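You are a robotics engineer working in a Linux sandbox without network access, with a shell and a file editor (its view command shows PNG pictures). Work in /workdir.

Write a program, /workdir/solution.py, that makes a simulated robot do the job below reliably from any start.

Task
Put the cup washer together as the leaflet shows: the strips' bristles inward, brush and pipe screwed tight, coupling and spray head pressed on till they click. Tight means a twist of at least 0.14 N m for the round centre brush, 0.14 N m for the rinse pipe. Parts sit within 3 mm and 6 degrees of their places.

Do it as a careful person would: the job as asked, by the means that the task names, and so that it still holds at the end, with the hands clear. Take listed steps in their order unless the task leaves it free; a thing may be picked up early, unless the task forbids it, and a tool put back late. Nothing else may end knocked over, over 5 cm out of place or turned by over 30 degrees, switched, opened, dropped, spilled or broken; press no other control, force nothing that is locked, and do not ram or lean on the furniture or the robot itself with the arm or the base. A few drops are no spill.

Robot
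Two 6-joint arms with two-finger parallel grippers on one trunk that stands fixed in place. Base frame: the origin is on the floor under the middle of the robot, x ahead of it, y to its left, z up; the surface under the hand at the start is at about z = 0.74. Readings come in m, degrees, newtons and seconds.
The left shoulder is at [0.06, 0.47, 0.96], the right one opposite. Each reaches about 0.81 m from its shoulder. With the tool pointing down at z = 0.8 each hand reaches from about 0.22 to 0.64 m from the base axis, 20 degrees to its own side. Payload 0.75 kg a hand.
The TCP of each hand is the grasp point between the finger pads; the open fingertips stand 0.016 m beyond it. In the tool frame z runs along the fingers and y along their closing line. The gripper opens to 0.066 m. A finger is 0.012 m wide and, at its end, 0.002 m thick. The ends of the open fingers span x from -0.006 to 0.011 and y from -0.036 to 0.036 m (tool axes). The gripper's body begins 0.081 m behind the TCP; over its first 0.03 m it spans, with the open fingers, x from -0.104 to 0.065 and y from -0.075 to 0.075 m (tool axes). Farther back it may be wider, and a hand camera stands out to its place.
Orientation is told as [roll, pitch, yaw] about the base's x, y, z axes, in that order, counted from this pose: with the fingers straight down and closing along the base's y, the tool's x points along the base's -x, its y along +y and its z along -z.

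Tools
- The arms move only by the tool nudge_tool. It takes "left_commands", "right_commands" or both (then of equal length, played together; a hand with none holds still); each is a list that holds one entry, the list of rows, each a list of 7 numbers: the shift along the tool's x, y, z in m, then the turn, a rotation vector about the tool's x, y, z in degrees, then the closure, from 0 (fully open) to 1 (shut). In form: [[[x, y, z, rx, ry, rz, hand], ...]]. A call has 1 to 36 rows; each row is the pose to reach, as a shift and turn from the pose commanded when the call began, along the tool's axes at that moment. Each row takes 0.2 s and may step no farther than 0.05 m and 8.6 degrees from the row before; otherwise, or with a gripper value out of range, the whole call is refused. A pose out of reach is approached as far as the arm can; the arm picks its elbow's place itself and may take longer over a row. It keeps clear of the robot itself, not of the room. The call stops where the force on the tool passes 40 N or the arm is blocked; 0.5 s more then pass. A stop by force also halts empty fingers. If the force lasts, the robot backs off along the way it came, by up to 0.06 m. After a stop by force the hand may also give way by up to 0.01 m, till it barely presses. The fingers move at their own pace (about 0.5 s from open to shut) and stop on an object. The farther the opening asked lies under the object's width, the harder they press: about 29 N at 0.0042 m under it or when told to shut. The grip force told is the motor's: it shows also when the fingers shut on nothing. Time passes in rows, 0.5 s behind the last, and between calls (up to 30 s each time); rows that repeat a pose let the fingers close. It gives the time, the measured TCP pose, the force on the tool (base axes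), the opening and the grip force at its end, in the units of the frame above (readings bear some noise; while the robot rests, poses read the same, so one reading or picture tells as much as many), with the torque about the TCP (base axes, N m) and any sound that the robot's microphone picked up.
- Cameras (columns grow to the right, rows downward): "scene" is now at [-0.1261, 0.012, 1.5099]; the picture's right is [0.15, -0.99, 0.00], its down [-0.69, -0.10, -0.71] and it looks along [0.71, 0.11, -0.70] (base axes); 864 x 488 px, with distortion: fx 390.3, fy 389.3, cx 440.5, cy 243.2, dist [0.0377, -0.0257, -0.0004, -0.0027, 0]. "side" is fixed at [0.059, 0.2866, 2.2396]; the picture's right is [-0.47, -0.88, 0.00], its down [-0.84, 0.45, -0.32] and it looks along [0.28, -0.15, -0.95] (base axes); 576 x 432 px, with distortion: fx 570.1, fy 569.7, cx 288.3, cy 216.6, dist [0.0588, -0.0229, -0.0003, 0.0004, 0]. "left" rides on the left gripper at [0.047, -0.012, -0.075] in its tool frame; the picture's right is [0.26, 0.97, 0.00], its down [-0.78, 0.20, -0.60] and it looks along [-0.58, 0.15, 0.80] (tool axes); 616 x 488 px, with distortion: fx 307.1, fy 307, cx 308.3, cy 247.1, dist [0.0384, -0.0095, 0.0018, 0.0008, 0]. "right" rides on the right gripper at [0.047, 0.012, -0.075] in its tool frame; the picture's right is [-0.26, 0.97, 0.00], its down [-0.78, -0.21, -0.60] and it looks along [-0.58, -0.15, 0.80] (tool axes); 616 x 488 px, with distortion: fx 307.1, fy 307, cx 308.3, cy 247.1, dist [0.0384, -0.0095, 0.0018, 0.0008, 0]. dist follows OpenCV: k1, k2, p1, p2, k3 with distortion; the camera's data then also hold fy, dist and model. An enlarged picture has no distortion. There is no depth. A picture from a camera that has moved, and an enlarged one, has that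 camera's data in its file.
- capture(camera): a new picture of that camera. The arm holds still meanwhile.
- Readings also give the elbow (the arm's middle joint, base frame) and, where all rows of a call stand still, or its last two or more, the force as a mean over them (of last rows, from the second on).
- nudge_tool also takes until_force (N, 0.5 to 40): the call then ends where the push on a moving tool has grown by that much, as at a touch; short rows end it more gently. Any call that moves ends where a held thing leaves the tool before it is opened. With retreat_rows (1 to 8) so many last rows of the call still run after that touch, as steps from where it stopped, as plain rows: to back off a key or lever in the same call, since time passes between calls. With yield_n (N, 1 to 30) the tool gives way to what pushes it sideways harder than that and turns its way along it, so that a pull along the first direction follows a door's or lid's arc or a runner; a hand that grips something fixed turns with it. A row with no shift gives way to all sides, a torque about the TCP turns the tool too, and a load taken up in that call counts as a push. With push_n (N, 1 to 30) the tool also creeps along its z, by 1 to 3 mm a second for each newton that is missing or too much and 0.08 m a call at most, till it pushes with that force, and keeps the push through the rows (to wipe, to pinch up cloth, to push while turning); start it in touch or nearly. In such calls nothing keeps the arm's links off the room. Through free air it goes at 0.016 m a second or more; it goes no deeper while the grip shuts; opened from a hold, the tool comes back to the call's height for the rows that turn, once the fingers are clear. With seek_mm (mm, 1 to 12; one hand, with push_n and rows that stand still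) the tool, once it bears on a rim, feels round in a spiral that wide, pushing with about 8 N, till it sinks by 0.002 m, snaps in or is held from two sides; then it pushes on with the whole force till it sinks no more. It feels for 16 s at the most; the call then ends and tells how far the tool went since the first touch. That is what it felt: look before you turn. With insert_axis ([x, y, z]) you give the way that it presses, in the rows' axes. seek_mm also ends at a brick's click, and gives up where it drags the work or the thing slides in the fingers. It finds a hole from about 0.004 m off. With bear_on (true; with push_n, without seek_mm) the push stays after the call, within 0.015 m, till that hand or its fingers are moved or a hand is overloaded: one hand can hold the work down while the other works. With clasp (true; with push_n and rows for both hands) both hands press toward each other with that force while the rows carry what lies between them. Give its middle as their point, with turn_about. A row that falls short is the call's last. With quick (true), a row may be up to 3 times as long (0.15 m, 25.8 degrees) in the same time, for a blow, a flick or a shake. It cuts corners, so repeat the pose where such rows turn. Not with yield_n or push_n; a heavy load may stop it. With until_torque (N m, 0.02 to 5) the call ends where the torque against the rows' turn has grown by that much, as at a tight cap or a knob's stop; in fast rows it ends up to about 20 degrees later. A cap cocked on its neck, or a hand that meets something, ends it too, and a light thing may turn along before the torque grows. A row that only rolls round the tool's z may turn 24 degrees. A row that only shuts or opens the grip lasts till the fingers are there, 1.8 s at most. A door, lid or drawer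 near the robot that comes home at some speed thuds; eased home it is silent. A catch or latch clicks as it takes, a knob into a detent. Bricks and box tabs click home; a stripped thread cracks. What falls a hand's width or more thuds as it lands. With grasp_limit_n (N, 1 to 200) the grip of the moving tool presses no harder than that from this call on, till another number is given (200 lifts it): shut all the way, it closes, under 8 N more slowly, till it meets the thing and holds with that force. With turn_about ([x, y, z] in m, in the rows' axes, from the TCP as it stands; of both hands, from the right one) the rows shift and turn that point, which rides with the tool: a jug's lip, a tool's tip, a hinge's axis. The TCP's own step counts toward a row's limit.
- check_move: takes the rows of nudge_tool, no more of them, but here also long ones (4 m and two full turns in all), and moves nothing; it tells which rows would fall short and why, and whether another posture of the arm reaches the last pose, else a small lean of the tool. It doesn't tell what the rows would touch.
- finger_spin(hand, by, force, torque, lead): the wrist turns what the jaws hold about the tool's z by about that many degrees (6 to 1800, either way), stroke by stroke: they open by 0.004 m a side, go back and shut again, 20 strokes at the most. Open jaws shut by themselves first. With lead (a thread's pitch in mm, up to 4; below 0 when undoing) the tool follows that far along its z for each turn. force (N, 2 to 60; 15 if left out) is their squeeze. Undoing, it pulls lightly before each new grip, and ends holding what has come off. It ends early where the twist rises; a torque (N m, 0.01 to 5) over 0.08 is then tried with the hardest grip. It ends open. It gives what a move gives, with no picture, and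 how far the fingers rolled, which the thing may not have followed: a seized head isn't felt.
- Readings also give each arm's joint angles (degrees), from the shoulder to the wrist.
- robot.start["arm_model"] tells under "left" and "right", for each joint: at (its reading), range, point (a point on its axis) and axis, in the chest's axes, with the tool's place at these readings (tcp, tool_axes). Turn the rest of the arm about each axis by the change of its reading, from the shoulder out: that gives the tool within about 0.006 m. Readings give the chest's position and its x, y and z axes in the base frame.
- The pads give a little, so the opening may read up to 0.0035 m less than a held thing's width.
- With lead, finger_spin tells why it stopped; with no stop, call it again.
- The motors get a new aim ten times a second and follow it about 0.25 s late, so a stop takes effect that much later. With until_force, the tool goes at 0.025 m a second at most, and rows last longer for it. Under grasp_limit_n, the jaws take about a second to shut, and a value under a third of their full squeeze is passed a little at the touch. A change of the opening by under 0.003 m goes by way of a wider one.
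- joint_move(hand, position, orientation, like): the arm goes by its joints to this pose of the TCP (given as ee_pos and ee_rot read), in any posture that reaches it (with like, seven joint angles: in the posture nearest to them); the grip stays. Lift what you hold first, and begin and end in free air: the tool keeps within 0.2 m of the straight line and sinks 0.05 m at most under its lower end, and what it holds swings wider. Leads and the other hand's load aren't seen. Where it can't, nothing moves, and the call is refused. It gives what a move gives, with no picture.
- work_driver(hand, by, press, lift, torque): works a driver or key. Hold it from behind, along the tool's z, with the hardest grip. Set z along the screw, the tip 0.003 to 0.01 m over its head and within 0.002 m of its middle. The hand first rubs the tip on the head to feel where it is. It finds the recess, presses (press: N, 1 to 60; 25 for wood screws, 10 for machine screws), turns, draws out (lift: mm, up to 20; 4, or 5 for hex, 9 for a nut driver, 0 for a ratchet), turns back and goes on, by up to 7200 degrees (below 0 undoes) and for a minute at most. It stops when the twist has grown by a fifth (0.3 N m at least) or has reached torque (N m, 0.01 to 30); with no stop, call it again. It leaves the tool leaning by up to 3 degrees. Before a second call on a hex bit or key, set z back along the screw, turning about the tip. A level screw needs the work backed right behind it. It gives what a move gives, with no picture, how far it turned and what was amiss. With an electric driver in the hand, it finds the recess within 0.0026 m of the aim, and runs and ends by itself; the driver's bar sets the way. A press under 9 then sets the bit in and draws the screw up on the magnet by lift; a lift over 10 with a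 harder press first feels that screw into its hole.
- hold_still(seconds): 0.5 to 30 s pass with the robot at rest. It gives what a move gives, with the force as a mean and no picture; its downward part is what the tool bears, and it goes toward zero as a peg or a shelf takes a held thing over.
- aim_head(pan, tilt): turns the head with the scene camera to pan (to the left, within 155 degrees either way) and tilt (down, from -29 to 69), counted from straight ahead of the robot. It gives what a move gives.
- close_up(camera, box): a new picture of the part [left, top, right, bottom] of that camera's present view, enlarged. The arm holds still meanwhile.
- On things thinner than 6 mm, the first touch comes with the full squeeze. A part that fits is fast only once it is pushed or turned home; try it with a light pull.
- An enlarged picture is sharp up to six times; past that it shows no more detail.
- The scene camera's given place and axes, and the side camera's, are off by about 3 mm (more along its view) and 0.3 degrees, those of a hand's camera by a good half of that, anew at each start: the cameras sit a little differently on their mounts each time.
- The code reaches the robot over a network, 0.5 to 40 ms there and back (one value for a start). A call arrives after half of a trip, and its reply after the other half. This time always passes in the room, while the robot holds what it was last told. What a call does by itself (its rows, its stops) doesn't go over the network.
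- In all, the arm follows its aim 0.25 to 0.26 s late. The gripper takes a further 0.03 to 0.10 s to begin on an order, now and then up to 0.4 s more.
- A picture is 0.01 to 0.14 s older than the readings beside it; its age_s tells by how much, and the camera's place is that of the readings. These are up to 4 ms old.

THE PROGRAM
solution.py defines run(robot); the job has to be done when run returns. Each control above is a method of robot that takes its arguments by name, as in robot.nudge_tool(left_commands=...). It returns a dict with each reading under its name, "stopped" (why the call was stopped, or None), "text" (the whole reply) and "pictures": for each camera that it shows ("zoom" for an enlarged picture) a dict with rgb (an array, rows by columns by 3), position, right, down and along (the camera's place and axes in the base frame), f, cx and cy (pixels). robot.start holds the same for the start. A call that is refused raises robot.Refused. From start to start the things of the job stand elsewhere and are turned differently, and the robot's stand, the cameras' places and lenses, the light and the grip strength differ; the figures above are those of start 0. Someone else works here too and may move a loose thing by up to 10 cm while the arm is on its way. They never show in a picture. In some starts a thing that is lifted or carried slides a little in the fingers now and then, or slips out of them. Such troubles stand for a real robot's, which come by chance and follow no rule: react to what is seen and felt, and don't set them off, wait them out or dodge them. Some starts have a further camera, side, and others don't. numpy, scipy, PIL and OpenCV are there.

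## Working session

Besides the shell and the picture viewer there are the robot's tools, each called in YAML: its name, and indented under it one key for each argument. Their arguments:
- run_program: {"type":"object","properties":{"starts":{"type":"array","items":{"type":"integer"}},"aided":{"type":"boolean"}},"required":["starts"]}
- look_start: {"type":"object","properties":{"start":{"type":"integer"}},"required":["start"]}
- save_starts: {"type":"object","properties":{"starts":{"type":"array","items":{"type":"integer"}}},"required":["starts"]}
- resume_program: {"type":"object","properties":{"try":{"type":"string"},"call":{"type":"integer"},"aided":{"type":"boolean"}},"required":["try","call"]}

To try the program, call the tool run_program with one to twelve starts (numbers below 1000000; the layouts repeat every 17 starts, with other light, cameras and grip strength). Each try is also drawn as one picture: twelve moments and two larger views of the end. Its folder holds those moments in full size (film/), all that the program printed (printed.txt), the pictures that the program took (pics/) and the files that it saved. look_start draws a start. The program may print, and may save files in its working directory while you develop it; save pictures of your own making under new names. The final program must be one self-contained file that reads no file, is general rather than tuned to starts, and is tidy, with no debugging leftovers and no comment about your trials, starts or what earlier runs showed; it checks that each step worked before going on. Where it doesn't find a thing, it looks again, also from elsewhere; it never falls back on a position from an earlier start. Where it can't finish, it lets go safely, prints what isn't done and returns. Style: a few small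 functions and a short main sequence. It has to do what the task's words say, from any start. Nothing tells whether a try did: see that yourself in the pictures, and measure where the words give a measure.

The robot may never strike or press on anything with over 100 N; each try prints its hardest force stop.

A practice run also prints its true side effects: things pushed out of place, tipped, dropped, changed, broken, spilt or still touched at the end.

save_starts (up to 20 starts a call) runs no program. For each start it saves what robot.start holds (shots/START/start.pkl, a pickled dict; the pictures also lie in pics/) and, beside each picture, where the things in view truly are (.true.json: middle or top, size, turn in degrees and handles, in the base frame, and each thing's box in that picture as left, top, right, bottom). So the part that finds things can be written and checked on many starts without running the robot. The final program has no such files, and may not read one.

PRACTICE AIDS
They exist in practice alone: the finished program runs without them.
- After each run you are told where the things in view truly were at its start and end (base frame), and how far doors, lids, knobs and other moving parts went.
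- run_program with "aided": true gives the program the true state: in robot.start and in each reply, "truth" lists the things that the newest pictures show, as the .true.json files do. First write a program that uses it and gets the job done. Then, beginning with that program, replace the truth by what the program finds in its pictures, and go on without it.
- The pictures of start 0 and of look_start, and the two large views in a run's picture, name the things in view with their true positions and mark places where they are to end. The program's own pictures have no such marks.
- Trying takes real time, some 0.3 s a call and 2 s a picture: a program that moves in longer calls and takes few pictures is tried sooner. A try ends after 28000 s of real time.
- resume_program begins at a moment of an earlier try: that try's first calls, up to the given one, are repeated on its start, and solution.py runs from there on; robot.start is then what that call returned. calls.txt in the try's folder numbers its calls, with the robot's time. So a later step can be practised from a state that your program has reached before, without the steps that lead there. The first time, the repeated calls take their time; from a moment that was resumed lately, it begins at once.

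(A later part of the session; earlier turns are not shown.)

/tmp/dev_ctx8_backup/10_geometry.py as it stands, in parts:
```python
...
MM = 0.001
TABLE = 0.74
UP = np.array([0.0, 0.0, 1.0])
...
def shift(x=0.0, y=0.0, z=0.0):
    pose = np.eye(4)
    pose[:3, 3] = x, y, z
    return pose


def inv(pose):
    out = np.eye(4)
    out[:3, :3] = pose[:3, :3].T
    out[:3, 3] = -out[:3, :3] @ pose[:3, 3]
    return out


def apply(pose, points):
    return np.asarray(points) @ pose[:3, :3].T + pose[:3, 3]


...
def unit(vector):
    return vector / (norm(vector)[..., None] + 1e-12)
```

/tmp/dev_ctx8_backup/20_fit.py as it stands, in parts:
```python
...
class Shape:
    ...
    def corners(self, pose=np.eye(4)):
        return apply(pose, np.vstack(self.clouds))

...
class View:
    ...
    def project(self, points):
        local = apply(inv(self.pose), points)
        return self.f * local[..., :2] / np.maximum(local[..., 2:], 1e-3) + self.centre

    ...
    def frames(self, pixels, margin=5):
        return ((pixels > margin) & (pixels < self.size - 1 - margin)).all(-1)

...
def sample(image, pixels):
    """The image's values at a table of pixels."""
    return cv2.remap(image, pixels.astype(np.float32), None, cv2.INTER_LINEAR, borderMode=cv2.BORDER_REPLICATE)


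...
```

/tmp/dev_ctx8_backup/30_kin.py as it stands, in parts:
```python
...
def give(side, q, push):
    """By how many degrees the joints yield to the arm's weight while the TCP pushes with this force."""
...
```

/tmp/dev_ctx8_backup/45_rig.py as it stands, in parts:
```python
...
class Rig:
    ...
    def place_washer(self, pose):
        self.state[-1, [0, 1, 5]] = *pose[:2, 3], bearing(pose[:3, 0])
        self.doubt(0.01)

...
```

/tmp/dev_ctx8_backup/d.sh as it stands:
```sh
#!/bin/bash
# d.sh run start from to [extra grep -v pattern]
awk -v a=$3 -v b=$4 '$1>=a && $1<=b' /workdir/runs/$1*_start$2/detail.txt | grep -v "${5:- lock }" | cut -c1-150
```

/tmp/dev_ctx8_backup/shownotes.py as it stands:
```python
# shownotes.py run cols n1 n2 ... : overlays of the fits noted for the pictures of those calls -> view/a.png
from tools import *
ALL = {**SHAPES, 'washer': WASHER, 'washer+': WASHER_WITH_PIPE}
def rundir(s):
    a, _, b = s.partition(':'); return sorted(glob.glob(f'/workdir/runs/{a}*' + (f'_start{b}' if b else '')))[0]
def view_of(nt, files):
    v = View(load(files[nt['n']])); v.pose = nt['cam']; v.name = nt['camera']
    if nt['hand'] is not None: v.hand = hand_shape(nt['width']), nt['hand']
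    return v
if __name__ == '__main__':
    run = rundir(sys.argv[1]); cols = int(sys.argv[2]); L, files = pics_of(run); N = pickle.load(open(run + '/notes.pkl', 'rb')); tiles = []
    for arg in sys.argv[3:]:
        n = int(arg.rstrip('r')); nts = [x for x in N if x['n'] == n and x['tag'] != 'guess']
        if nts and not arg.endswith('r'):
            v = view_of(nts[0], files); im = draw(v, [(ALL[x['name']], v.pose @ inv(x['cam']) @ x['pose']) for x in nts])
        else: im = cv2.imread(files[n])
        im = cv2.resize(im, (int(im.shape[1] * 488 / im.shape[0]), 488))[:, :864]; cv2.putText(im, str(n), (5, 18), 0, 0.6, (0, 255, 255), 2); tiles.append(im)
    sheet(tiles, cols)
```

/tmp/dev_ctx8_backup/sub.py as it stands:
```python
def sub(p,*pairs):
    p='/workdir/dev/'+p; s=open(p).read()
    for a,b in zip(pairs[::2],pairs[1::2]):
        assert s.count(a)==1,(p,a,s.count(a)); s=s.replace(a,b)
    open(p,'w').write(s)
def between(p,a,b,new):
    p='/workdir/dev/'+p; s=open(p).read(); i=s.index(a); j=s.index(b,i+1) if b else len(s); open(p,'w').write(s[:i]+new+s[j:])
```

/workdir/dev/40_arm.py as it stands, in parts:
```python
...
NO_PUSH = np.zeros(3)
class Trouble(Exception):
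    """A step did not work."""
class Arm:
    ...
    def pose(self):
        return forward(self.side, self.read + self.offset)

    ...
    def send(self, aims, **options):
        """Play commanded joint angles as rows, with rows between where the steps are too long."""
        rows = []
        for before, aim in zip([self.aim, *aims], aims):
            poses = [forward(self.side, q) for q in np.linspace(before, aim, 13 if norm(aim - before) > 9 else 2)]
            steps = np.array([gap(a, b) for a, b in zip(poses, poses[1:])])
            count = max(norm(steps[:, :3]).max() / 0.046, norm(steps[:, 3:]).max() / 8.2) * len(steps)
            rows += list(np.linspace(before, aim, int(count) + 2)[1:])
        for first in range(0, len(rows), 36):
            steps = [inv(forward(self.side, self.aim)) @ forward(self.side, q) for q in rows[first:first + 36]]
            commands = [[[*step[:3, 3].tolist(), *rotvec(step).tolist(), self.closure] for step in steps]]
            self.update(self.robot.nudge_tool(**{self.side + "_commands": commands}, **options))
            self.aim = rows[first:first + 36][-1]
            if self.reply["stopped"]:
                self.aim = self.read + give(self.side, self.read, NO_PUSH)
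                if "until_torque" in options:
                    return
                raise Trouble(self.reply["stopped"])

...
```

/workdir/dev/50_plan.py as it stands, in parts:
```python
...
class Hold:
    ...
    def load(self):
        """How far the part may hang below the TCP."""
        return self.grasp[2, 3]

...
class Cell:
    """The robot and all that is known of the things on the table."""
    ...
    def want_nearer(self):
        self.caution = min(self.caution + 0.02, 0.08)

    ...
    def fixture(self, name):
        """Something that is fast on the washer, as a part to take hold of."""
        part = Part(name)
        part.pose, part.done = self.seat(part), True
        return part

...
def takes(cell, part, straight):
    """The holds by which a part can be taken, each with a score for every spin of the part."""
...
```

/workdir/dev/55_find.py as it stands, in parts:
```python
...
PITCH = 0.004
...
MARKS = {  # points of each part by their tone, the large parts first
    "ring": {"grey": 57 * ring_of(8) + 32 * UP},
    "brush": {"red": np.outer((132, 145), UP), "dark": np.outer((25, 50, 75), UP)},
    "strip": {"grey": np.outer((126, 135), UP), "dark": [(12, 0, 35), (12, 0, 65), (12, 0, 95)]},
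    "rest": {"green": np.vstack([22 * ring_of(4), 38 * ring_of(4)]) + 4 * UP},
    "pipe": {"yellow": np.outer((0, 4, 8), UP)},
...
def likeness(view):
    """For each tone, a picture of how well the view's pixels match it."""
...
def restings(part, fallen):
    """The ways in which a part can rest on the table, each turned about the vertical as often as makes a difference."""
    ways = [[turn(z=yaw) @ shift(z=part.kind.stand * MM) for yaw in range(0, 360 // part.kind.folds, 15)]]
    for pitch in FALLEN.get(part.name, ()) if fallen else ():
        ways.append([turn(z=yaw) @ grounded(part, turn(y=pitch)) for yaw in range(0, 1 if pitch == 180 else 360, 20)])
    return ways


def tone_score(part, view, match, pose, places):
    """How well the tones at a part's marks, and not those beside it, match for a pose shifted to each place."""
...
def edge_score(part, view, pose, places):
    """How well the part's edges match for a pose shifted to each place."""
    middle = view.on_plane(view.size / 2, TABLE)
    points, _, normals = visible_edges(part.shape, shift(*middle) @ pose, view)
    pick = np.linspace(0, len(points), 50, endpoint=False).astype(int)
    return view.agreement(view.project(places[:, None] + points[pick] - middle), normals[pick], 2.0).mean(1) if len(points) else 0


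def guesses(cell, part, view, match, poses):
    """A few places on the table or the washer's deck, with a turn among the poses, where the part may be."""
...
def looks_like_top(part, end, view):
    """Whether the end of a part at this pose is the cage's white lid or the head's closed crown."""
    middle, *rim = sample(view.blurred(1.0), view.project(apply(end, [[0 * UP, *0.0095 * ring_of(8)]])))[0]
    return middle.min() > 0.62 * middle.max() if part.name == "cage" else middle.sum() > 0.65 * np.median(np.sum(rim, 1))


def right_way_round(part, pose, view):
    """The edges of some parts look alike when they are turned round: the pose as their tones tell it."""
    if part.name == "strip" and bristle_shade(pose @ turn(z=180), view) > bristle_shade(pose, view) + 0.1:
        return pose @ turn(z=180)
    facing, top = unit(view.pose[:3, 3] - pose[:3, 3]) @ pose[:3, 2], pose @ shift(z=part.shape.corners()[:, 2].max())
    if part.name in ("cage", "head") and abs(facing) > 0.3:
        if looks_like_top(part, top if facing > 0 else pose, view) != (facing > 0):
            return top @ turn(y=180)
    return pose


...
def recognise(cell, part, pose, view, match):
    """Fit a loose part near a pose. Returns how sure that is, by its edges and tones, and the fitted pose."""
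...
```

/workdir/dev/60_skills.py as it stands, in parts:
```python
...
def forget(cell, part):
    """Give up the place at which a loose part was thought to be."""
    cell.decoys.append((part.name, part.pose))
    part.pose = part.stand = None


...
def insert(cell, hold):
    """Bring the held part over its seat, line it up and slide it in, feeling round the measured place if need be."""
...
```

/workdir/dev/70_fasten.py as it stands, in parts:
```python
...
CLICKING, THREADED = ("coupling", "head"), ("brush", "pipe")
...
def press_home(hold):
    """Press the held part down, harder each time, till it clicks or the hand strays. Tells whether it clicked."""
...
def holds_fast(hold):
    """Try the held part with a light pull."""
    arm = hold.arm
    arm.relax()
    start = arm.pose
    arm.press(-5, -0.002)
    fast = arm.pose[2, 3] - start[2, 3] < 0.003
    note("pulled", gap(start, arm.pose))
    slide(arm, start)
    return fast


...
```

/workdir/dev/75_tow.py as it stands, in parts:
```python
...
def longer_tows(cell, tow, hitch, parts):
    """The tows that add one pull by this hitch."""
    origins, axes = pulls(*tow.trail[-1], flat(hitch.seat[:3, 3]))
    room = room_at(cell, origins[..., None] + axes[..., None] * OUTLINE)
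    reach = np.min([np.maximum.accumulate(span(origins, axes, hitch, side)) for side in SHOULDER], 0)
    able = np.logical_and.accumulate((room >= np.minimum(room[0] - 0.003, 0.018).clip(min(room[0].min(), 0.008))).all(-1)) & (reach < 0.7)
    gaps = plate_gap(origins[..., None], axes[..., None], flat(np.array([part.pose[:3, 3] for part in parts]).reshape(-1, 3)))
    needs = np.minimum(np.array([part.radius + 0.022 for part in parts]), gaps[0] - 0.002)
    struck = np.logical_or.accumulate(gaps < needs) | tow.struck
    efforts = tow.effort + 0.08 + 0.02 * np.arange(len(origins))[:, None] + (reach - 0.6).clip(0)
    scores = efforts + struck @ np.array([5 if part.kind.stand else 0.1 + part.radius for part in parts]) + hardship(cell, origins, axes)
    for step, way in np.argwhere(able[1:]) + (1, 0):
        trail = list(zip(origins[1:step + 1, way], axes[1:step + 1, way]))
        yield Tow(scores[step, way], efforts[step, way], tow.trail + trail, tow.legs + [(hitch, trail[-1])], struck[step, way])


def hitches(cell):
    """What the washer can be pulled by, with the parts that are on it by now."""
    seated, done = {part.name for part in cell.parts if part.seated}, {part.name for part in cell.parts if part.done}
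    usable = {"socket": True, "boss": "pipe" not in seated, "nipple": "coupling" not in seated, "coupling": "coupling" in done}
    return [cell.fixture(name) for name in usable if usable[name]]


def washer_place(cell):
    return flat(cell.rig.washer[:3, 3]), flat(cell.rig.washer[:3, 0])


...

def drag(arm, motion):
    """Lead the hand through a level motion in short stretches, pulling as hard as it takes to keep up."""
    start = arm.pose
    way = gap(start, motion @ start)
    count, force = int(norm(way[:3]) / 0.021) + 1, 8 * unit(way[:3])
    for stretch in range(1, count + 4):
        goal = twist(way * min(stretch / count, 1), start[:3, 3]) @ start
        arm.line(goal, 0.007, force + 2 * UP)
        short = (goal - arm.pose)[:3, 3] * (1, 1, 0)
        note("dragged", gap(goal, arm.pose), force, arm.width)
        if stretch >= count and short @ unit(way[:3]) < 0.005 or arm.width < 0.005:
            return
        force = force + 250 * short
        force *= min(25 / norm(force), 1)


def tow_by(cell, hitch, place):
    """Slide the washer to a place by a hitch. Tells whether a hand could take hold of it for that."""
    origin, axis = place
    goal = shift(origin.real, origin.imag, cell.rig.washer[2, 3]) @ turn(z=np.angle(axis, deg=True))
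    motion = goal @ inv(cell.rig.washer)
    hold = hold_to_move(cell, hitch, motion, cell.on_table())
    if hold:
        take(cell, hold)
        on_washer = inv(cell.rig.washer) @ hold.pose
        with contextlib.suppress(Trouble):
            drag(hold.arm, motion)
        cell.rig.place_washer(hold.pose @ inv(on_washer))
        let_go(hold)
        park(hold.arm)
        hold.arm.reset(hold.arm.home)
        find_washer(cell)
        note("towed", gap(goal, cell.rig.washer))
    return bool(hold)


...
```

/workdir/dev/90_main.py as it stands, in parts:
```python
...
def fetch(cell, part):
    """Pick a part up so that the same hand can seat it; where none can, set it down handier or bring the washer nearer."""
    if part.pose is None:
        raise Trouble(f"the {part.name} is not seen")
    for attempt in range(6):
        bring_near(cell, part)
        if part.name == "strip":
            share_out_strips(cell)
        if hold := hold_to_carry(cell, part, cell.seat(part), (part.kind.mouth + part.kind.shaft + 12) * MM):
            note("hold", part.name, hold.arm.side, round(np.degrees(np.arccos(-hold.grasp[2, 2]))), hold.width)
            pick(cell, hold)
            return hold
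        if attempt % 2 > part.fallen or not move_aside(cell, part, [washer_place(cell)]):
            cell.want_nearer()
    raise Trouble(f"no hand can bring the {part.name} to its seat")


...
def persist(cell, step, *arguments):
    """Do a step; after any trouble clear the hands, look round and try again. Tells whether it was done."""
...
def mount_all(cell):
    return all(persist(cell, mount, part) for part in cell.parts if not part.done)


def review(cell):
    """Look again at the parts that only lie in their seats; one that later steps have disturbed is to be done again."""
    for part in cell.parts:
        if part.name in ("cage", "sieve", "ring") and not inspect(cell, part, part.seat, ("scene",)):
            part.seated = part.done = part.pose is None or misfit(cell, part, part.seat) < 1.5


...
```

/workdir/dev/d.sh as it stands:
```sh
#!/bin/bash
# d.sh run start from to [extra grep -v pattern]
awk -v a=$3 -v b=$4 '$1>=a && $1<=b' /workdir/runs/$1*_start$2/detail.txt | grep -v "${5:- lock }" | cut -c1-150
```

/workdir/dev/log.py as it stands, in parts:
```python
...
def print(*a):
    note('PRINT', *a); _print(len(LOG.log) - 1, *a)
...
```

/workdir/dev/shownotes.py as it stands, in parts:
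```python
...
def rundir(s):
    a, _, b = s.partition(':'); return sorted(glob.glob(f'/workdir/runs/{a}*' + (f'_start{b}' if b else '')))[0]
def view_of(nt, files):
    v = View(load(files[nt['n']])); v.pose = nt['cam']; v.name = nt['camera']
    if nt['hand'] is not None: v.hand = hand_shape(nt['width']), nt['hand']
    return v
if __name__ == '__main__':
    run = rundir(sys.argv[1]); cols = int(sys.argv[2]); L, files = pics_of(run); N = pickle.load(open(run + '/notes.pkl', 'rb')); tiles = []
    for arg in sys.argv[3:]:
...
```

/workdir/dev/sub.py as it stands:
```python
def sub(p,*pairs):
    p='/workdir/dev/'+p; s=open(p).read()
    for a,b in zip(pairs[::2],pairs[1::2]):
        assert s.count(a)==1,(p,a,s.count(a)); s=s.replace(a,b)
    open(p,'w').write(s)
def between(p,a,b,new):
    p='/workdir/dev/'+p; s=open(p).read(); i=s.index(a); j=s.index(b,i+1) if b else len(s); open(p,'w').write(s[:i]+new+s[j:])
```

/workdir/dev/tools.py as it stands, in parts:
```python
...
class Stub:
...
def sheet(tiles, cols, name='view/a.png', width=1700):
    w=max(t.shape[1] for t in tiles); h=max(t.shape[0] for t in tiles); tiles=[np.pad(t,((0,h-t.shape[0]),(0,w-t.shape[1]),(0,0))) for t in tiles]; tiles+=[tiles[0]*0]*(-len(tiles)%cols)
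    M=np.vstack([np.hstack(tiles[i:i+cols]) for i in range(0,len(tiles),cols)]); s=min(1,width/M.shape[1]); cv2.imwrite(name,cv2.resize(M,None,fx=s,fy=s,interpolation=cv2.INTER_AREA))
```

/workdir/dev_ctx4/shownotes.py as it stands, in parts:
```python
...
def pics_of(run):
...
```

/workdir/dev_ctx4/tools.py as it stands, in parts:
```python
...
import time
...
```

```bash
cd /workdir && export OMP_NUM_THREADS=1 OPENBLAS_NUM_THREADS=1 && cat > /tmp/e1.py <<'EOF'
import sys; sys.path.insert(0,'/workdir/dev')
from sub import *
sub('55_find.py', 'middle.sum() > 0.65 *', 'middle.sum() > 0.58 *',
'''    facing, top = unit(view.pose[:3, 3] - pose[:3, 3]) @ pose[:3, 2], pose @ shift(z=part.shape.corners()[:, 2].max())
    if part.name in ("cage", "head") and abs(facing) > 0.3:
''', '''    facing = unit(view.pose[:3, 3] - pose[:3, 3]) @ pose[:3, 2]
    if part.name in ("cage", "head") and abs(facing) > 0.3:
        top = pose @ shift(z=0.038 if part.name == "cage" else 0.022)
''')
sub('40_arm.py', '''            if self.reply["stopped"]:
                self.aim = self.read + give(self.side, self.read, NO_PUSH)
''', '''            if "meet the robot" in self.reply["text"]:
                self.aim = self.read + give(self.side, self.read, NO_PUSH)
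                raise Trouble("the arm would meet the robot")
            if self.reply["stopped"]:
                self.aim = self.read + give(self.side, self.read, NO_PUSH)
''')
sub('90_main.py', '''            cell.want_nearer()
    raise Trouble(f"no hand can''', '''            cell.want_nearer()
    forget(cell, part)
    raise Trouble(f"no hand can''')
EOF
python3 /tmp/e1.py; cat > /tmp/t2.py <<'EOF'
import sys; sys.path.insert(0,'/workdir/dev')
from shownotes import *
for run in sorted(glob.glob('runs/022*')):
    L = pickle.load(open(run+'/log.pkl','rb'))
    ns=[n for n,l in enumerate(L) if 'reach' in l[2].get('text','')]
    print(run, ns)
    if ns: print(L[ns[0]][2]['text'][:900]); print(L[ns[0]][2]['stopped'])
EOF
python3 /tmp/t2.py; dev/d.sh 021 104 340 365; dev/d.sh 021 115 312 330; cat dev/calls.py
```

```text
runs/022_start137 [302, 303, 304, 305, 306, 307, 325, 326, 327, 328, 329, 330]
t: 855.4
left_ee_pos: [0.2791, 0.55, 1.0764]
left_ee_rot: [0.1, 0.7, 19.9]
left_contact_force: [0.0, -0.2, -0.5]
left_moment: [-0.02, 0.0, -0.02]
left_gripper_width: 0.0293
left_grasp_force: 0.0
left_joint angles: [-20.0, -23.3, 0.0, 110.1, -0.1, 94.0, -0.1]
left_elbow: [0.0002, 0.448, 1.2589]
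right_ee_pos: [0.303, 0.0437, 0.7804]
right_ee_rot: [1.1, 18.6, -166.3]
right_contact_force: [-0.3, -3.2, 7.9]
right_moment: [-0.01, 0.86, 0.42]
right_gripper_width: 0.0444
right_grasp_force: 0.1
right_joint angles: [70.3, 49.8, 0.0, 67.7, -19.9, 54.6, -112.8]
right_elbow: [0.1501, -0.218, 1.1081]
right hand out of reach, approached as far as the arm can: row 4 (row 4: the arm would meet the robot's body; short by 0.013 m and 0.0 degrees)
right joints allow a turn about the tool's z of: [280.0, -60.0]
chest position: [0.0001, -0.0, 0.96]
chest axes: [[1.0, 0.0, 0.0], [0.0, 1.0, 0.0], [0.0, 0.0, 1.0
None
runs/022_start140 [97, 98, 99, 101, 102, 103, 105, 106]
t: 215.5
left_ee_pos: [0.2765, 0.5415, 1.0811]
left_ee_rot: [-3.6, 1.0, 19.5]
left_contact_force: [0.4, 0.0, 0.3]
left_moment: [-0.05, 0.0, 0.03]
left_gripper_width: 0.066
left_grasp_force: 0.0
left_joint angles: [-21.4, -24.0, 0.0, 109.8, 3.6, 95.3, -1.7]
left_elbow: [-0.0027, 0.4449, 1.258]
right_ee_pos: [0.3327, -0.3125, 0.8192]
right_ee_rot: [18.0, 35.9, -165.0]
right_contact_force: [1.1, -0.1, -0.2]
right_moment: [-0.03, 0.02, 0.01]
right_gripper_width: 0.0424
right_grasp_force: 0.1
right_joint angles: [51.7, 10.4, 0.0, 144.4, -81.2, 36.0, -64.5]
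right_elbow: [0.1301, -0.382, 1.244]
right hand out of reach, approached as far as the arm can: row 1 (row 1: the arm would meet the robot's body; short by 0.011 m and 3.0 degrees)
right joints allow a turn about the tool's z of: [0.0, -110.0]
chest position: [0.0001, -0.0001, 0.96]
chest axes: [[1.0, 0.0, 0.0], [0.0, 1.0, 0.0], [0.0, 0.0, 
None
runs/022_start141 []
340 t717 dragged [0.9 -0.1 0.2 -0.5 -0.2 0.2] [-4.03 10.2 0] 0.0255
347 t728 towed [0.7 -2.1 -0 0 0 -3.1]
347 t728 plan 0.75 ['coupling'] 6 []
353 t743 took left coupling 0.0267 0.028
354 t745 dragged [2.7 1.4 0.3 -0 -0.3 0.4] [-2.07 7.73 8.82e-15] 0.0265
355 t747 HEARD heard: pop
355 t747 dragged [3.9 -3.1 3.6 -0.8 -0.6 0.2] [-2.75 7.38 8.82e-15] 0.0265
356 t749 dragged [3.5 -5.4 6.1 -1.3 -1 -0.1] [-3.73 8.16 8.82e-15] 0.0265
357 t751 dragged [2.2 -5.6 6.4 -1.2 -1.2 0.2] [-4.6 9.52 8.82e-15] 0.0265
358 t753 dragged [2.2 -5.1 6.6 -1.2 -0.8 -0.3] [-5.14 10.9 8.82e-15] 0.0265
359 t754 dragged [1.7 -3.9 4.3 -0.9 -0.7 -0.2] [-5.69 12.2 8.82e-15] 0.0265
313 t632 towed [-2.7 -6 0 0 0 -0.5]
313 t632 plan 0.7 ['coupling'] 4 []
321 t648 took left coupling 0.027 0.028
322 t649 HEARD heard: pop
322 t649 dragged [1 -4.3 3.3 -0.9 -0.7 -0.4] [-2.05 7.73 0] 0.027
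323 t651 dragged [2.5 -6.3 5.6 -1.4 -1 -0.1] [-2.29 8.81 0] 0.027
324 t653 dragged [3.7 -5.5 5.6 -1.5 -1 -0.1] [-2.92 10.4 0] 0.027
325 t655 dragged [2.5 -2.2 2.7 -0.6 -0.6 -0.1] [-3.86 11.8 0] 0.027
# calls.py RUN:START a b : the calls' readings
from shownotes import *
run=rundir(sys.argv[1]); L=pickle.load(open(run+'/log.pkl','rb'))
for n in range(int(sys.argv[2]),int(sys.argv[3])+1):
    name,kw,d=L[n]; side=kw.get('hand') or next((s for s in SHOULDER if s+'_commands' in kw),None)
    if side: print(n,side[0],len(kw.get(side+'_commands',[[]])[0]),f"t{d['t']}",np.round(1e3*np.array(d[side+'_ee_pos']),1).tolist(),np.round(inverse(side,pose_read(d,side))).astype(int).tolist(),'F',d[side+'_contact_force'],'w',d[side+'_gripper_width'],d[side+'_grasp_force'],(d['stopped'] or '')[:60])
    elif len(sys.argv)>4: print(n,kw.get('camera'),[(t['centre'],t['tilt']) for t in d.get('truth') or [] if sys.argv[4] in t['name']])
```

```bash
cd /workdir && export OMP_NUM_THREADS=1 OPENBLAS_NUM_THREADS=1 && cp dev/75_tow.py /tmp/75_old.py && python3 - <<'EOF'
import sys; sys.path.insert(0,'/workdir/dev')
from sub import *
between('75_tow.py','def hitches(','def washer_place(','''def hitches(cell):
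    """What the washer can be pulled by, with the parts that are on it by now."""
    seated = {part.name for part in cell.parts if part.seated}
    return [cell.fixture(name) for name, cover in (("socket", None), ("boss", "pipe"), ("nipple", "coupling")) if cover not in seated]


''')
EOF
(timeout 550 python3 dev/mock.py 0 1 2 3 4 5 6 7 8 > /tmp/m1.txt 2>&1 &) ; timeout 550 python3 dev/mock.py 9 10 11 12 13 14 15 16 > /tmp/m2.txt 2>&1; sleep 20; cat /tmp/m1.txt /tmp/m2.txt
```

```text
0 12s pot 0.48,0.10 yaw -175: cagL20 sieL30 couL0 <socketL20 2cm -1d> <bossL10 10cm -1d> bruR50 <bossL10 4cm -5d> <socketL10 6cm 0d> strL15 strL20 strL5 strL5 rinL0 <socketL30 6cm 7d> pipR20 nut20 sleR30 resR20 heaL20
1 6s pot 0.38,0.06 yaw -104: cagR40 sieR0 couR20 <socketR10 10cm -20d> bruR30 <bossR10 2cm -1d> strL15 strL30 strL25 strL35 rinL0 pipR0 nut30 sleR40 resR10 heaR10
2 30s pot 0.46,-0.05 yaw 129: [head>0.29,-0.14] [cage>0.28,0.16] [coupling>0.34,0.28] <bossL20 12cm 28d> cagL20 sieR30 couL0 <bossL10 6cm 13d> bruR20 [ring>0.34,0.40] <bossL10 10cm -14d> <socketL10 6cm -4d> <bossL10 10cm -8d> <bossL10 2cm 1d> strL5 strL20 strL5 strL20 rinL0 <bossL10 4cm 0d> <bossL10 10cm 11d> pipR20 nut30 sleR30 resR45 heaR20
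3 9s pot 0.43,0.10 yaw -116: cagR10 sieR10 <socketR20 8cm -13d> couR30 <socketR20 8cm -16d> bruR45 strL20 strL5 strL20 strL5 rinL0 pipR0 nut30 sleL30 resR10 heaR0
4 6s pot 0.41,0.08 yaw -104: cagR10 sieR20 couR10 <socketR20 10cm -15d> bruR40 strL5 strL10 strL5 strL20 rinL0 pipR0 nut30 sleR40 resR10 heaR30
5 17s pot 0.43,0.09 yaw -95: cagL40 sieR0 [coupling>0.28,-0.04] [head>0.28,0.03] <socketR20 8cm -10d> couR0 bruR45 strL10 strL20 strL10 strL10 rinL0 pipR10 nut20 sleR40 resR10 heaR10
6 12s pot 0.40,0.08 yaw -96: cagR20 sieR10 [coupling>0.30,0.02] couR20 [sleeve>0.28,-0.30] [head>0.48,-0.27] <socketR20 12cm 3d> <socketR10 12cm 13d> bruR10 <bossR10 12cm 4d> strL5 strL5 strL15 strL20 rinL0 pipR0 nut20 sleR30 resR10 heaR0
7 12s pot 0.48,0.11 yaw -175: cagR40 sieL0 couR0 <socketL20 6cm 5d> <socketL10 8cm 9d> bruR50 [ring>0.44,0.34] <bossL10 4cm -2d> <socketL10 6cm -0d> strL5 strL10 strL20 strL30 rinL0 <socketL30 4cm 5d> pipR20 nut20 sleR30 resR30 heaR30
8 11s pot 0.38,0.12 yaw -82: cagL30 [coupling>0.27,-0.15] [rest>0.39,-0.20] <socketL10 12cm 3d> sieL20 couR10 bruR45 strL10 strL5 strL5 strL5 rinL0 pipR0 nut12 sleR30 resR10 heaR10
9 9s pot 0.41,0.08 yaw -78: [rest>0.30,-0.20] <socketR20 4cm 7d> <socketR20 4cm -0d> cagL30 sieR10 [coupling>0.28,-0.00] couR10 bruR40 strL5 strL5 strL10 strL20 rinL0 pipR0 nut20 sleR30 resR10 heaR10
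10 46s pot 0.57,0.00 yaw -126: [cage>0.39,0.03] cagL20 [sieve>0.39,0.03] sieL0 couL20 <bossL20 10cm 1d> <bossL10 2cm 1d> FAIL(no hand can bring the brush to its seat) strL35 FAIL(no hand can bring the strip to its seat) strL35 FAIL(no hand can bring the strip to its seat) rinL30 <bossL20 12cm 30d> <bossR10 4cm 10d> <socketR30 6cm 14d> pipR20 nut30 sleR45 resR10 heaR10
11 16s pot 0.48,0.14 yaw -161: cagR60 sieL0 couL0 <bossL10 8cm 6d> <bossL10 8cm -20d> <bossL10 8cm 19d> <bossL10 2cm -5d> <socketL10 2cm 4d> bruR50 <bossL10 4cm 3d> <socketL10 4cm -5d> <socketL10 4cm 1d> strL15 strL20 strL10 strL15 rinL0 <socketL30 4cm 7d> pipR20 nut30 sleR30 resR30 heaR30
12 17s pot 0.48,0.11 yaw -170: cagL40 sieR30 couL10 [sleeve>0.47,0.24] <socketL20 12cm 15d> <bossL10 4cm -0d> bruR50 [sleeve>0.51,0.30] <bossL10 4cm -5d> <socketL10 4cm 6d> <bossL10 2cm -4d> <socketL10 2cm 2d> strL15 strL20 strL15 strL30 rinL0 <socketL30 4cm 3d> pipR20 nut30 sleL30 resR20 heaR20
13 18s pot 0.40,-0.11 yaw 109: [cage>0.27,-0.14] <bossL30 12cm 23d> [cage>0.28,0.02] cagL40 [sieve>0.28,0.02] sieL10 couR40 bruR20 <socketL30 6cm 9d> <socketL10 8cm 17d> strL5 strL20 strL15 strL5 rinL0 <socketL30 8cm 11d> <bossL0 12cm -3d> <bossL10 8cm 9d> pipR10 nut30 sleR30 resR10 heaR10
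14 10s pot 0.42,0.09 yaw -113: cagR20 sieR0 [sleeve>0.29,-0.18] <bossR20 8cm -17d> couR30 bruR45 <socketR20 6cm -10d> strL20 strL10 strL10 strL20 rinL0 pipR0 nut30 sleR30 resR10 heaR0
15 11s pot 0.36,0.04 yaw -49: [cage>0.29,-0.15] [sieve>0.32,-0.23] [coupling>0.27,-0.05] <socketR30 10cm -22d> cagR10 sieR10 <bossR30 8cm -17d> <socketR10 4cm -9d> couR20 bruR30 strL15 strL20 strL20 strL25 rinL0 <socketR30 2cm 1d> pipR10 nut30 sleR40 resR10 heaR10
16 13s pot 0.35,0.15 yaw -88: cagL10 sieL10 <nippleL30 6cm -15d> couL30 <socketL20 4cm -7d> <socketL20 4cm 5d> <bossR10 4cm 9d> <bossR20 2cm -1d> <socketL20 6cm 7d> bruL45 strL5 strL5 strL5 strL5 rinL0 pipR0 nut30 sleR30 resR10 heaR10
```

```bash
cd /workdir && export OMP_NUM_THREADS=1 OPENBLAS_NUM_THREADS=1 && cp /tmp/75_old.py dev/75_tow.py && python3 - <<'EOF'
import sys; sys.path.insert(0,'/workdir/dev')
from sub import *
sub('75_tow.py',
'''    efforts = tow.effort + 0.08 + 0.02 *''', '''    efforts = tow.effort + (0.3 if hitch.name in CLICKING else 0.08) + 0.02 *''',
'''def drag(arm, motion):
    """Lead the hand through a level motion in short stretches, pulling as hard as it takes to keep up."""''',
'''def drag(arm, motion, lift):
    """Lead the hand through a level motion in short stretches, lifting by some newtons and pulling as hard as it takes."""''',
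'''force + 2 * UP)''', '''force + lift * UP)''',
'''        on_washer = inv(cell.rig.washer) @ hold.pose
        with contextlib.suppress(Trouble):
            drag(hold.arm, motion)
        cell.rig.place_washer(hold.pose @ inv(on_washer))
''', '''        on_washer, hold.arm.clicked = inv(cell.rig.washer) @ hold.pose, True
        with contextlib.suppress(Trouble):
            drag(hold.arm, motion, -4 if hitch.name in CLICKING else 2)
        cell.rig.place_washer(hold.pose @ inv(on_washer))
        if not press_home(hold):
            next(part for part in cell.parts if part.name == "coupling").done = False
''')
sub('mock.py', 'def drag(arm, motion):', 'def drag(arm, motion, lift):')
sub('70_fasten.py', '''    fast = arm.pose[2, 3] - start[2, 3] < 0.003
''', '''    fast = arm.pose[2, 3] - start[2, 3] < 0.003 and "heard: pop" not in arm.reply["text"]
''')
EOF
(timeout 550 python3 dev/mock.py 0 1 2 3 4 5 6 7 8 9 > /tmp/m1.txt 2>&1 &) ; timeout 550 python3 dev/mock.py 10 11 12 13 14 15 16 > /tmp/m2.txt 2>&1; sleep 5; cat /tmp/m1.txt /tmp/m2.txt | grep 'FAIL\|<coup'
```

```text
10 35s pot 0.46,0.05 yaw -88: [cage>0.39,0.03] cagL20 [sieve>0.39,0.03] sieL0 couL20 <bossL20 10cm 1d> <couplingR20 12cm 29d> <bossL30 4cm 7d> <socketL20 10cm 16d> <socketR30 6cm 12d> <couplingR30 10cm 19d> <socketR20 10cm 6d> <socketR20 2cm -5d> bruR45 <bossR10 2cm -2d> [ring>0.46,0.44] <socketR20 4cm -7d> <bossR30 12cm 8d> strL5 strL5 strL10 strL10 rinL0 <bossR30 10cm -7d> <bossR20 6cm 0d> pipR20 nut12 sleR45 resR10 heaR10
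```

```bash
cd /workdir && export OMP_NUM_THREADS=1 OPENBLAS_NUM_THREADS=1 && python3 - <<'EOF'
import sys; sys.path.insert(0,'/workdir/dev')
from sub import *
between('90_main.py','def mount_all(','def review(','''def mount_all(cell):
    while part := next((part for part in cell.parts if not part.done), None):
        if not persist(cell, mount, part):
            return False
    return True


''')
EOF
(python3 dev/t_survey.py 021:102 021:104 021:107 021:108 021:109 021:110 > /tmp/s1.txt 2>&1 &); python3 dev/t_survey.py 021:112 021:113 021:114 021:115 021:117 021:118 > /tmp/s2.txt 2>&1; sleep 8; cat /tmp/s1.txt /tmp/s2.txt | sed 's/([0-9.,-]*)//g'
```

```text
021:102 rin ok 1.22/0.70|bru ok 1.03/0.71|str ok 1.05/0.83|str ok 1.05/0.91|str ok 1.09/0.91|str ok 1.02/0.91|res ok 1.08/0.47|pip ok 1.08/0.77|cou ok 1.02/0.80|cag ok 1.15/0.72|hea ok 1.11/0.79|sie ok 1.01/0.66|sle ok 1.21/0.67
021:104 rin ok 1.24/0.69|bru ok 1.06/0.74|str ok 1.11/0.74|str ok 1.12/0.74|str ok 1.07/0.75|str ok 1.05/0.75|res ok 1.08/0.48|pip ok 1.12/0.73|cou ok 1.06/0.80|cag ok 1.12/0.78|hea ok 1.14/0.77|sie ok 1.00/0.64|sle ok 1.17/0.64
021:107 rin ok 1.23/0.69|bru ok 1.07/0.71|str ok 1.09/0.72|str ok 1.09/0.72|str ok 1.06/0.75|str ok 1.04/0.75|res ok 1.06/0.49|pip ok 1.06/0.75|cou ok 1.05/0.77|cag NONE -/0.73|hea ok 1.14/0.73|sie ok 1.07/0.69|sle ok 1.21/0.71
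021:108 rin ok 1.22/0.70|bru ok 1.05/0.76|str ok 1.04/0.69|str ok 1.00/0.69|str ok 0.99/0.69|str ok 0.98/0.69|res ok 1.06/0.48|pip ok 1.08/0.74|cou ok 1.10/0.71|cag ok 1.09/0.60|hea ok 1.12/0.84|sie ok 1.01/0.61|sle ok 1.17/0.80
021:109 rin ok 1.23/0.70|bru ok 1.05/0.75|str ok 1.07/0.88|str ok 1.07/0.91|str ok 0.99/0.91|str WRONG0.65,0.23 0.89/0.91|res ok 1.05/0.44|pip ok 1.08/0.68|cou ok 1.08/0.77|cag ok 1.16/0.71|hea ok 1.05/0.79|sie ok 1.02/0.64|sle ok 1.22/0.65
021:110 rin ok 1.24/0.72|bru ok 1.04/0.71|str ok 1.09/0.58|str ok 1.09/0.71|str ok 1.09/0.72|str ok 1.07/0.72|res ok 1.09/0.46|pip ok 1.10/0.63|cou ok 1.05/0.77|cag ok 1.18/0.75|hea ok 1.15/0.85|sie NONE -/0.64|sle ok 1.18/0.72
021:112 rin ok 1.23/0.67|bru ok 1.08/0.66|str ok 1.07/0.76|str ok 1.05/0.75|str ok 1.05/0.75|str ok 1.04/0.75|res ok 1.07/0.41|pip ok 1.06/0.69|cou ok 1.04/0.79|cag ok 1.17/0.75|hea ok 1.11/0.64|sie ok 0.97/0.60|sle ok 1.20/0.61
021:113 rin ok 1.22/0.70|bru ok 1.03/0.69|str ok 1.04/0.71|str ok 1.03/0.71|str ok 1.00/0.79|str ok 1.06/0.76|res ok 1.07/0.46|pip ok 1.11/0.69|cou ok 1.05/0.78|cag ok 1.11/0.70|hea ok 1.13/0.80|sie ok 1.10/0.56|sle ok 1.17/0.75
021:114 rin ok 1.23/0.67|bru ok 1.03/0.73|str ok 1.05/0.81|str ok 1.05/0.81|str ok 1.03/0.81|str ok 1.00/0.81|res ok 1.05/0.43|pip ok 1.09/0.75|cou ok 0.93/0.78|cag ok 1.11/0.72|hea ok 1.07/0.71|sie ok 0.99/0.77|sle ok 1.09/0.73
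021:115 rin ok 1.23/0.73|bru ok 1.06/0.69|str ok 1.08/0.69|str ok 1.09/0.73|str ok 1.08/0.73|str ok 1.09/0.73|res ok 1.04/0.50|pip ok 1.08/0.67|cou ok 1.04/0.79|cag ok 1.14/0.73|hea ok 1.14/0.75|sie ok 0.98/0.66|sle ok 1.19/0.72
021:117 rin ok 1.23/0.72|bru ok 1.09/0.77|str ok 1.02/0.67|str ok 1.02/0.77|str ok 1.01/0.77|str ok 1.00/0.77|res ok 1.07/0.47|pip ok 1.09/0.76|cou ok 1.06/0.74|cag ok 1.12/0.78|hea ok 1.13/0.70|sie ok 0.97/0.64|sle ok 1.21/0.73
021:118 rin ok 1.21/0.69|bru ok 1.09/0.73|str ok 1.06/0.89|str ok 1.04/0.77|str ok 1.00/0.71|str ok 0.99/0.71|res ok 1.07/0.47|pip ok 1.11/0.71|cou ok 1.08/0.81|cag NONE -/0.61|hea ok 1.12/0.65|sie ok 1.02/0.67|sle ok 1.22/0.72
```

```bash
cd /workdir && export OMP_NUM_THREADS=1 OPENBLAS_NUM_THREADS=1 && dev/d.sh 022 137 0 400 | grep -v 'lock\|refine\|slid\|held\| = ' | cut -c1-130 | head -70
```

```text
14 t22 STEP cage
14 t22 hold cage right 45 0.024
16 t46 spot r cage 0.64 [-4.5 1.9 2.6 0.1 0.1 -0] 0.811
16 t46 PRINT Trouble: the cage is the other way up
27 t62 STEP cage
27 t62 aside cage left [0.279 -0.0143] [0.693 -0.721 6.12e-17]
29 t77 spot l cage 0.92 [5.5 -2.5 -1.5 -0.4 -1.1 -0.1] 0.643
32 t80 spot l cage 0.90 [0.9 0.7 -0.1 0.3 -0.3 0]
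34 t84 took left cage 0.022 0.024
36 t88 DROP cage [326 197 983] lean [0.9 0.5] yaw -150
37 t89 HEARD heard: thud
37 t89 PRINT Trouble: dropped on purpose
65 t160 STEP cage
65 t160 hold cage right 70 0.024
67 t174 spot r cage 0.31 [-20 12.1 -0.5 0.7 -1.3 8.4] 0.306
67 t174 PRINT Trouble: the cage is not where it was seen
96 t246 STEP cage
96 t246 hold cage right 70 0.024
98 t259 spot r cage 0.67 [6.3 -30.9 -0.2 0.1 -0.8 -18.7] 0.773
100 t261 spot r cage 0.43 [1.6 -3 1.2 -0 2.1 -1.4]
100 t261 PRINT Trouble: the cage is not where it was seen
129 t333 STEP cage
129 t333 hold cage right 70 0.024
131 t345 spot r cage 0.34 [-22.3 -5.1 0.8 0.6 0.4 10.2] 0.346
131 t345 PRINT Trouble: the cage is not where it was seen
160 t417 STEP cage
160 t417 PRINT Trouble: no hand can bring the cage to its seat
169 t442 STEP cage
169 t442 PRINT Trouble: no hand can bring the cage to its seat
178 t461 STEP cage
178 t461 PRINT Trouble: no hand can bring the cage to its seat
178 t461 PRINT cage False
178 t461 STEP sieve
178 t461 plan 0.42 ['boss', 'boss'] 5 ['ring']
178 t461 aside ring left [0.484 0.296] [0 0 1]
180 t480 spot l ring 0.90 [-1.4 0.9 1.4 -0.1 -0 0]
182 t482 spot l ring 0.89 [0.7 0.3 -0.7 -0.1 -0 -0]
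184 t485 took left ring 0.0165 0.021
198 t512 plan 0.25 ['boss', 'boss'] 5 []
206 t524 took right boss 0.0258 0.0256
207 t526 dragged [0.2 0.7 0.2 0.2 0.1 0] [-2.06 7.73 -2.97e-14] 0.0258
208 t528 dragged [5.2 -7.7 0 -0.3 0.1 -0.8] [-2.1 7.55 -2.97e-14] 0.0255
209 t530 dragged [-4.3 3.2 0.3 0.1 0.4 0.2] [-3.41 9.47 -2.97e-14] 0.0255
216 t542 towed [-7 2.3 -0 0 0 2.9]
216 t542 hold sieve right 0 0.012
218 t548 spot r sieve 0.73 [2.3 1.3 -0.5 0.1 -0.1 -0]
220 t550 spot r sieve 0.73 [-0.7 -0.9 -0.2 -0 -0 -0]
223 t555 took right sieve 0.0104 0.012
226 t562 DROP sieve [438 -222 968] lean [-31.5 -20] yaw 10
227 t563 HEARD heard: thud
227 t563 PRINT Trouble: dropped on purpose
243 t593 STEP sieve
243 t593 PRINT Trouble: no hand can bring the sieve to its seat
252 t630 STEP sieve
252 t630 PRINT Trouble: no hand can bring the sieve to its seat
261 t665 STEP sieve
261 t665 PRINT Trouble: no hand can bring the sieve to its seat
270 t702 STEP sieve
270 t702 PRINT Trouble: no hand can bring the sieve to its seat
279 t739 STEP sieve
279 t739 PRINT Trouble: no hand can bring the sieve to its seat
288 t776 STEP sieve
288 t776 PRINT Trouble: no hand can bring the sieve to its seat
297 t813 STEP sieve
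297 t813 PRINT Trouble: no hand can bring the sieve to its seat
297 t813 PRINT sieve False
297 t813 STEP coupling
297 t813 plan 1.47 ['nipple', 'socket', 'nipple', 'socket'] 18 ['coupling']
297 t813 aside coupling right [0.28 -0.268] [0 0 1]
299 t852 spot r coupling 0.71 [-0.5 2.6 0.9 0.1 -0.1 -0]
```

```bash
cd /workdir && export OMP_NUM_THREADS=1 OPENBLAS_NUM_THREADS=1 && python3 dev/t_redetect.py 022:137 38 cage; python3 dev/t_redetect.py 022:137 228 sieve
```

```text
[([0.304, 0.151, 0.752], [0.024, 0.024, 0.038])]
[46, 47] 2s
   [299.  52. 778.] [ 0.03  0.   -1.  ] share 0.65 tone 0.52 score 0.83
   [ 561. -168.  740.] [0. 0. 1.] share 0.65 tone 0.35 score 0.82
   [300.  52. 778.] [ 0.02  0.   -1.  ] share 0.66 tone 0.47 score 0.82
   [299.  52. 740.] [-0.  0.  1.] share 0.60 tone 0.43 score 0.81
   [299.  52. 740.] [-0. -0.  1.] share 0.60 tone 0.41 score 0.81
   [ 541. -395.  753.] [ 0.83 -0.56 -0.02] share 0.55 tone 0.64 score 0.77
[([0.656, -0.085, 0.754], [0.03, 0.03, 0.028])]
[236, 237] 3s
   [ 804. -340.  756.] [ 0.88 -0.32 -0.36] share 0.54 tone 0.75 score 0.76
   [661. 220. 755.] [ 0.94  0.01 -0.35] share 0.48 tone 0.79 score 0.70
   [680. 222. 740.] [-0. -0.  1.] share 0.40 tone 0.69 score 0.70
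   [680. 223. 740.] [-0. -0.  1.] share 0.39 tone 0.65 score 0.69
   [ 556. -373.  756.] [ 0.89 -0.29 -0.36] share 0.46 tone 0.88 score 0.68
   [818.  89. 740.] [-0. -0.  1.] share 0.38 tone 0.65 score 0.68
```

```bash
cd /workdir && export OMP_NUM_THREADS=1 OPENBLAS_NUM_THREADS=1 && cat > dev/crop.py <<'EOF'
# crop.py RUN:START x y z n n ... : crops round a point in the noted views of those calls -> view/a.png
from shownotes import *
def crops(spec, p, ns, half=45, zoom=4):
    run = rundir(spec); L, files = pics_of(run); N = pickle.load(open(run + '/notes.pkl', 'rb')); tiles = []
    for n in ns:
        nts = [x for x in N if x['n'] == n]
        if not nts: continue
        v = view_of(nts[-1], files); c = v.project(np.array(p)).astype(int)
        if not v.frames(c): continue
        im = np.pad(v.rgb[:, :, ::-1], ((half, half), (half, half), (0, 0)))[c[1]:c[1] + 2 * half, c[0]:c[0] + 2 * half]
        im = cv2.resize(im, None, fx=zoom, fy=zoom, interpolation=cv2.INTER_CUBIC); cv2.putText(im, f'{n} {v.name}', (5, 18), 0, 0.6, (0, 255, 255), 2); tiles.append(im)
    return tiles
if __name__ == '__main__': sheet(crops(sys.argv[1], list(map(float, sys.argv[2:5])), map(int, sys.argv[5:])), 4)
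EOF
python3 - <<'EOF'
import sys; sys.path.insert(0,'/workdir/dev')
from crop import *
sheet(crops('022:137',(0.304,0.151,0.752),range(38,66))+crops('022:137',(0.656,-0.085,0.754),range(228,244)),4)
EOF
```

```text
(no output)
```

View /workdir/view/a.png

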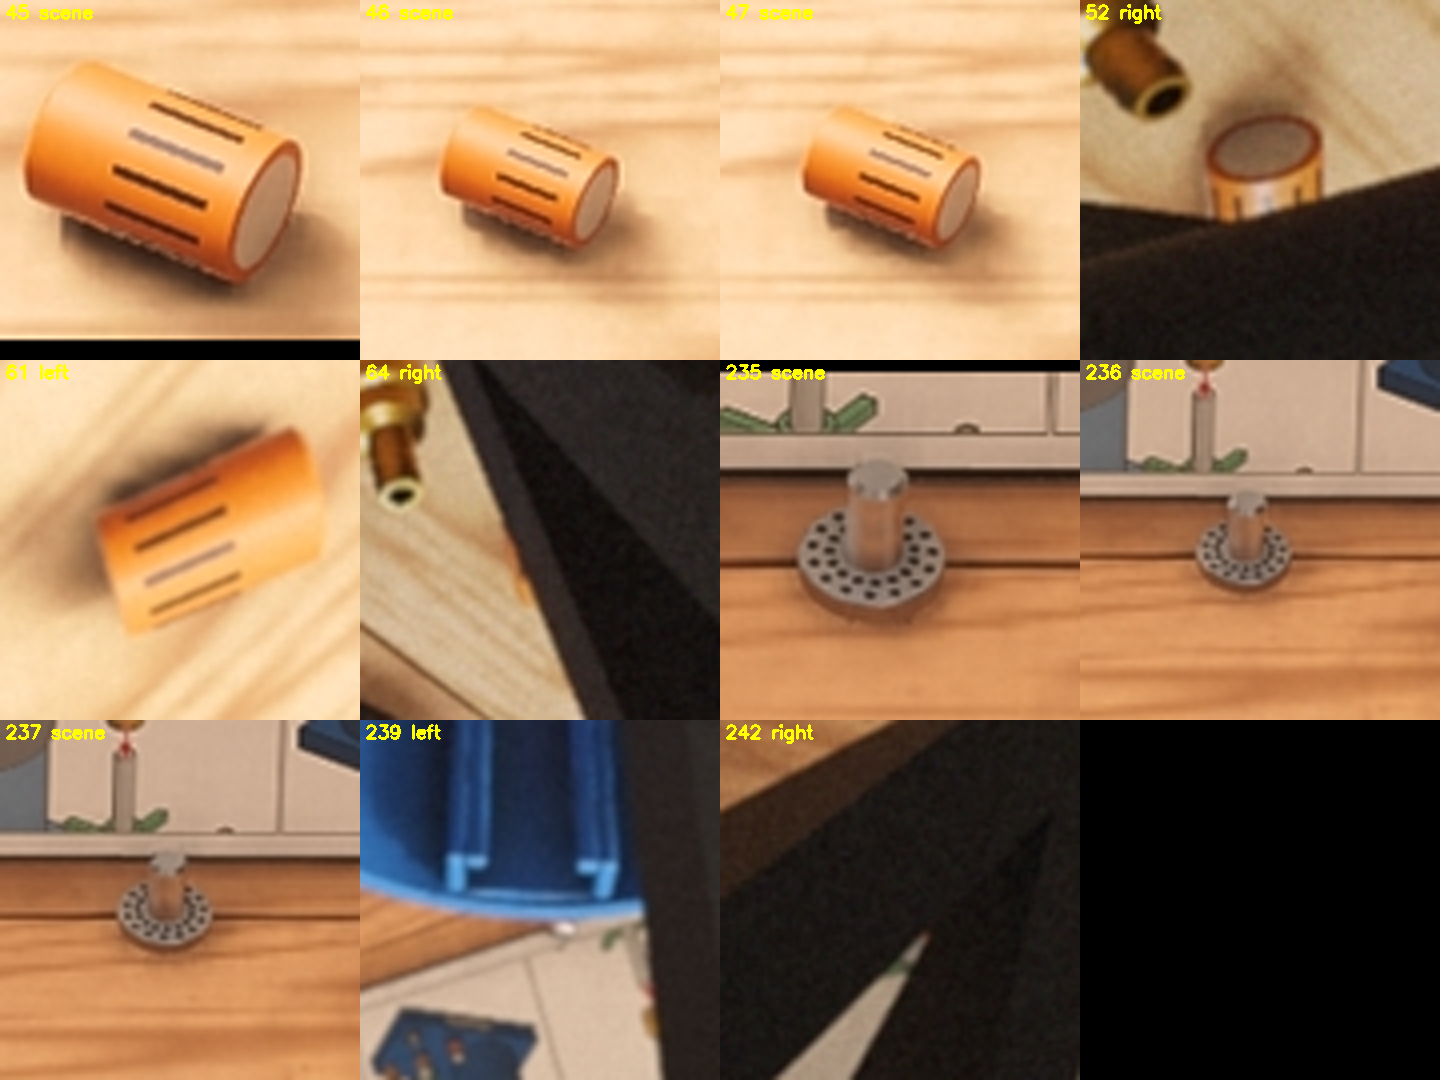

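```bash
cd /workdir && export OMP_NUM_THREADS=1 OPENBLAS_NUM_THREADS=1 && cat > /tmp/t3.py <<'EOF'
import sys; sys.path.insert(0,'/workdir/dev')
from shownotes import *
import tools
spec='022:137'; run = rundir(spec); L, files = pics_of(run); N = pickle.load(open(run + '/notes.pkl', 'rb'))
for n,name,mid in ((46,'cage',(0.304,0.151,0.752)),(236,'sieve',(0.656,-0.085,0.754)),(237,'sieve',(0.656,-0.085,0.754))):
    v=view_of([x for x in N if x['n']==n][0],files); m=likeness(v); cell=Cell(Stub(1)); cell.rig.state=L[n][2]['rig']; cell.table[:]=True
    part=[p for p in cell.parts if p.name==name][0]; res=[]
    tools.note=lambda tag,*a: G.append(a)
    for poses in restings(part,True):
        for pose in poses:
            place=np.array([*(np.array(mid)-part.shape.corners(pose).mean(0))[:2],TABLE]); P=place+PITCH*np.array([[(i,j,0) for i in (-1,0,1)] for j in (-1,0,1)])
            t=tone_score(part,v,m,pose,P).ravel(); e=edge_score(part,v,pose,P.reshape(-1,3)); k=(t+2*e).argmax(); res.append((t[k]+2*e[k],t[k],e[k],shift(*P.reshape(-1,3)[k])@pose))
    res.sort(key=lambda r:-r[0])
    for r in res[:3]:
        G=[]; recognise(cell,part,r[3],v,m); print(n,name,np.round(r[:3],2),r[3][:3,2].round(2),np.round([G[0][3],*G[0][5:]],2))
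    for tone,pts in MARKS[name].items(): print(tone, sample(m[tone],v.project(apply(res[0][3],MM*np.array(pts)))[None]))
    for poses in restings(part,True):
        gs=guesses(cell,part,v,m,poses); print([tuple((g[:2,3]*1e3).round().astype(int).tolist()) for g in gs])
EOF
python3 /tmp/t3.py
```

```text
46 cage [1.31 0.73 0.29] [-0.5  -0.87  0.  ] [0.58 0.38 1.   0.69]
46 cage [1.27 0.71 0.28] [-0.17 -0.98  0.  ] [0.59 0.67 1.   0.81]
46 cage [1.2  0.57 0.32] [0.5  0.87 0.  ] [0.54 0.19 1.   0.56]
orange [[0.78 0.9  0.91 0.91]]
grey [[0.15]]
[(296, 144), (296, 52), (304, 160), (812, -120)]
[(300, 160), (328, 52), (820, -120), (292, 136)]
[(296, 52), (784, -120), (684, 224), (280, 48)]
236 sieve [0.96 0.35 0.3 ] [ 0.88 -0.32 -0.36] [0.5  0.43 1.   0.64]
236 sieve [0.93 0.34 0.29] [ 0.72  0.6  -0.36] [0.43 0.43 1.   0.56]
236 sieve [0.93 0.45 0.24] [0. 0. 1.] [0.66 0.48 1.   0.9 ]
grey [[0.18 0.11 0.53 0.59 0.1  0.64]]
[(472, 352), (604, 660), (592, 644), (680, 224)]
[(596, 648), (408, 156), (380, 148), (304, 380)]
237 sieve [1.24 0.42 0.41] [ 0.88 -0.32 -0.36] [0.45 0.49 1.   0.62]
237 sieve [1.23 0.51 0.36] [ 0.72 -0.6  -0.36] [0.44 0.48 1.   0.6 ]
237 sieve [1.06 0.51 0.27] [0. 0. 1.] [0.66 0.53 1.   0.92]
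grey [[0.23 0.22 0.65 0.66 0.12 0.73]]
[(680, 224), (536, -276), (820, 88), (296, -216)]
[(556, -372), (528, -416), (664, 220), (804, -340)]
```

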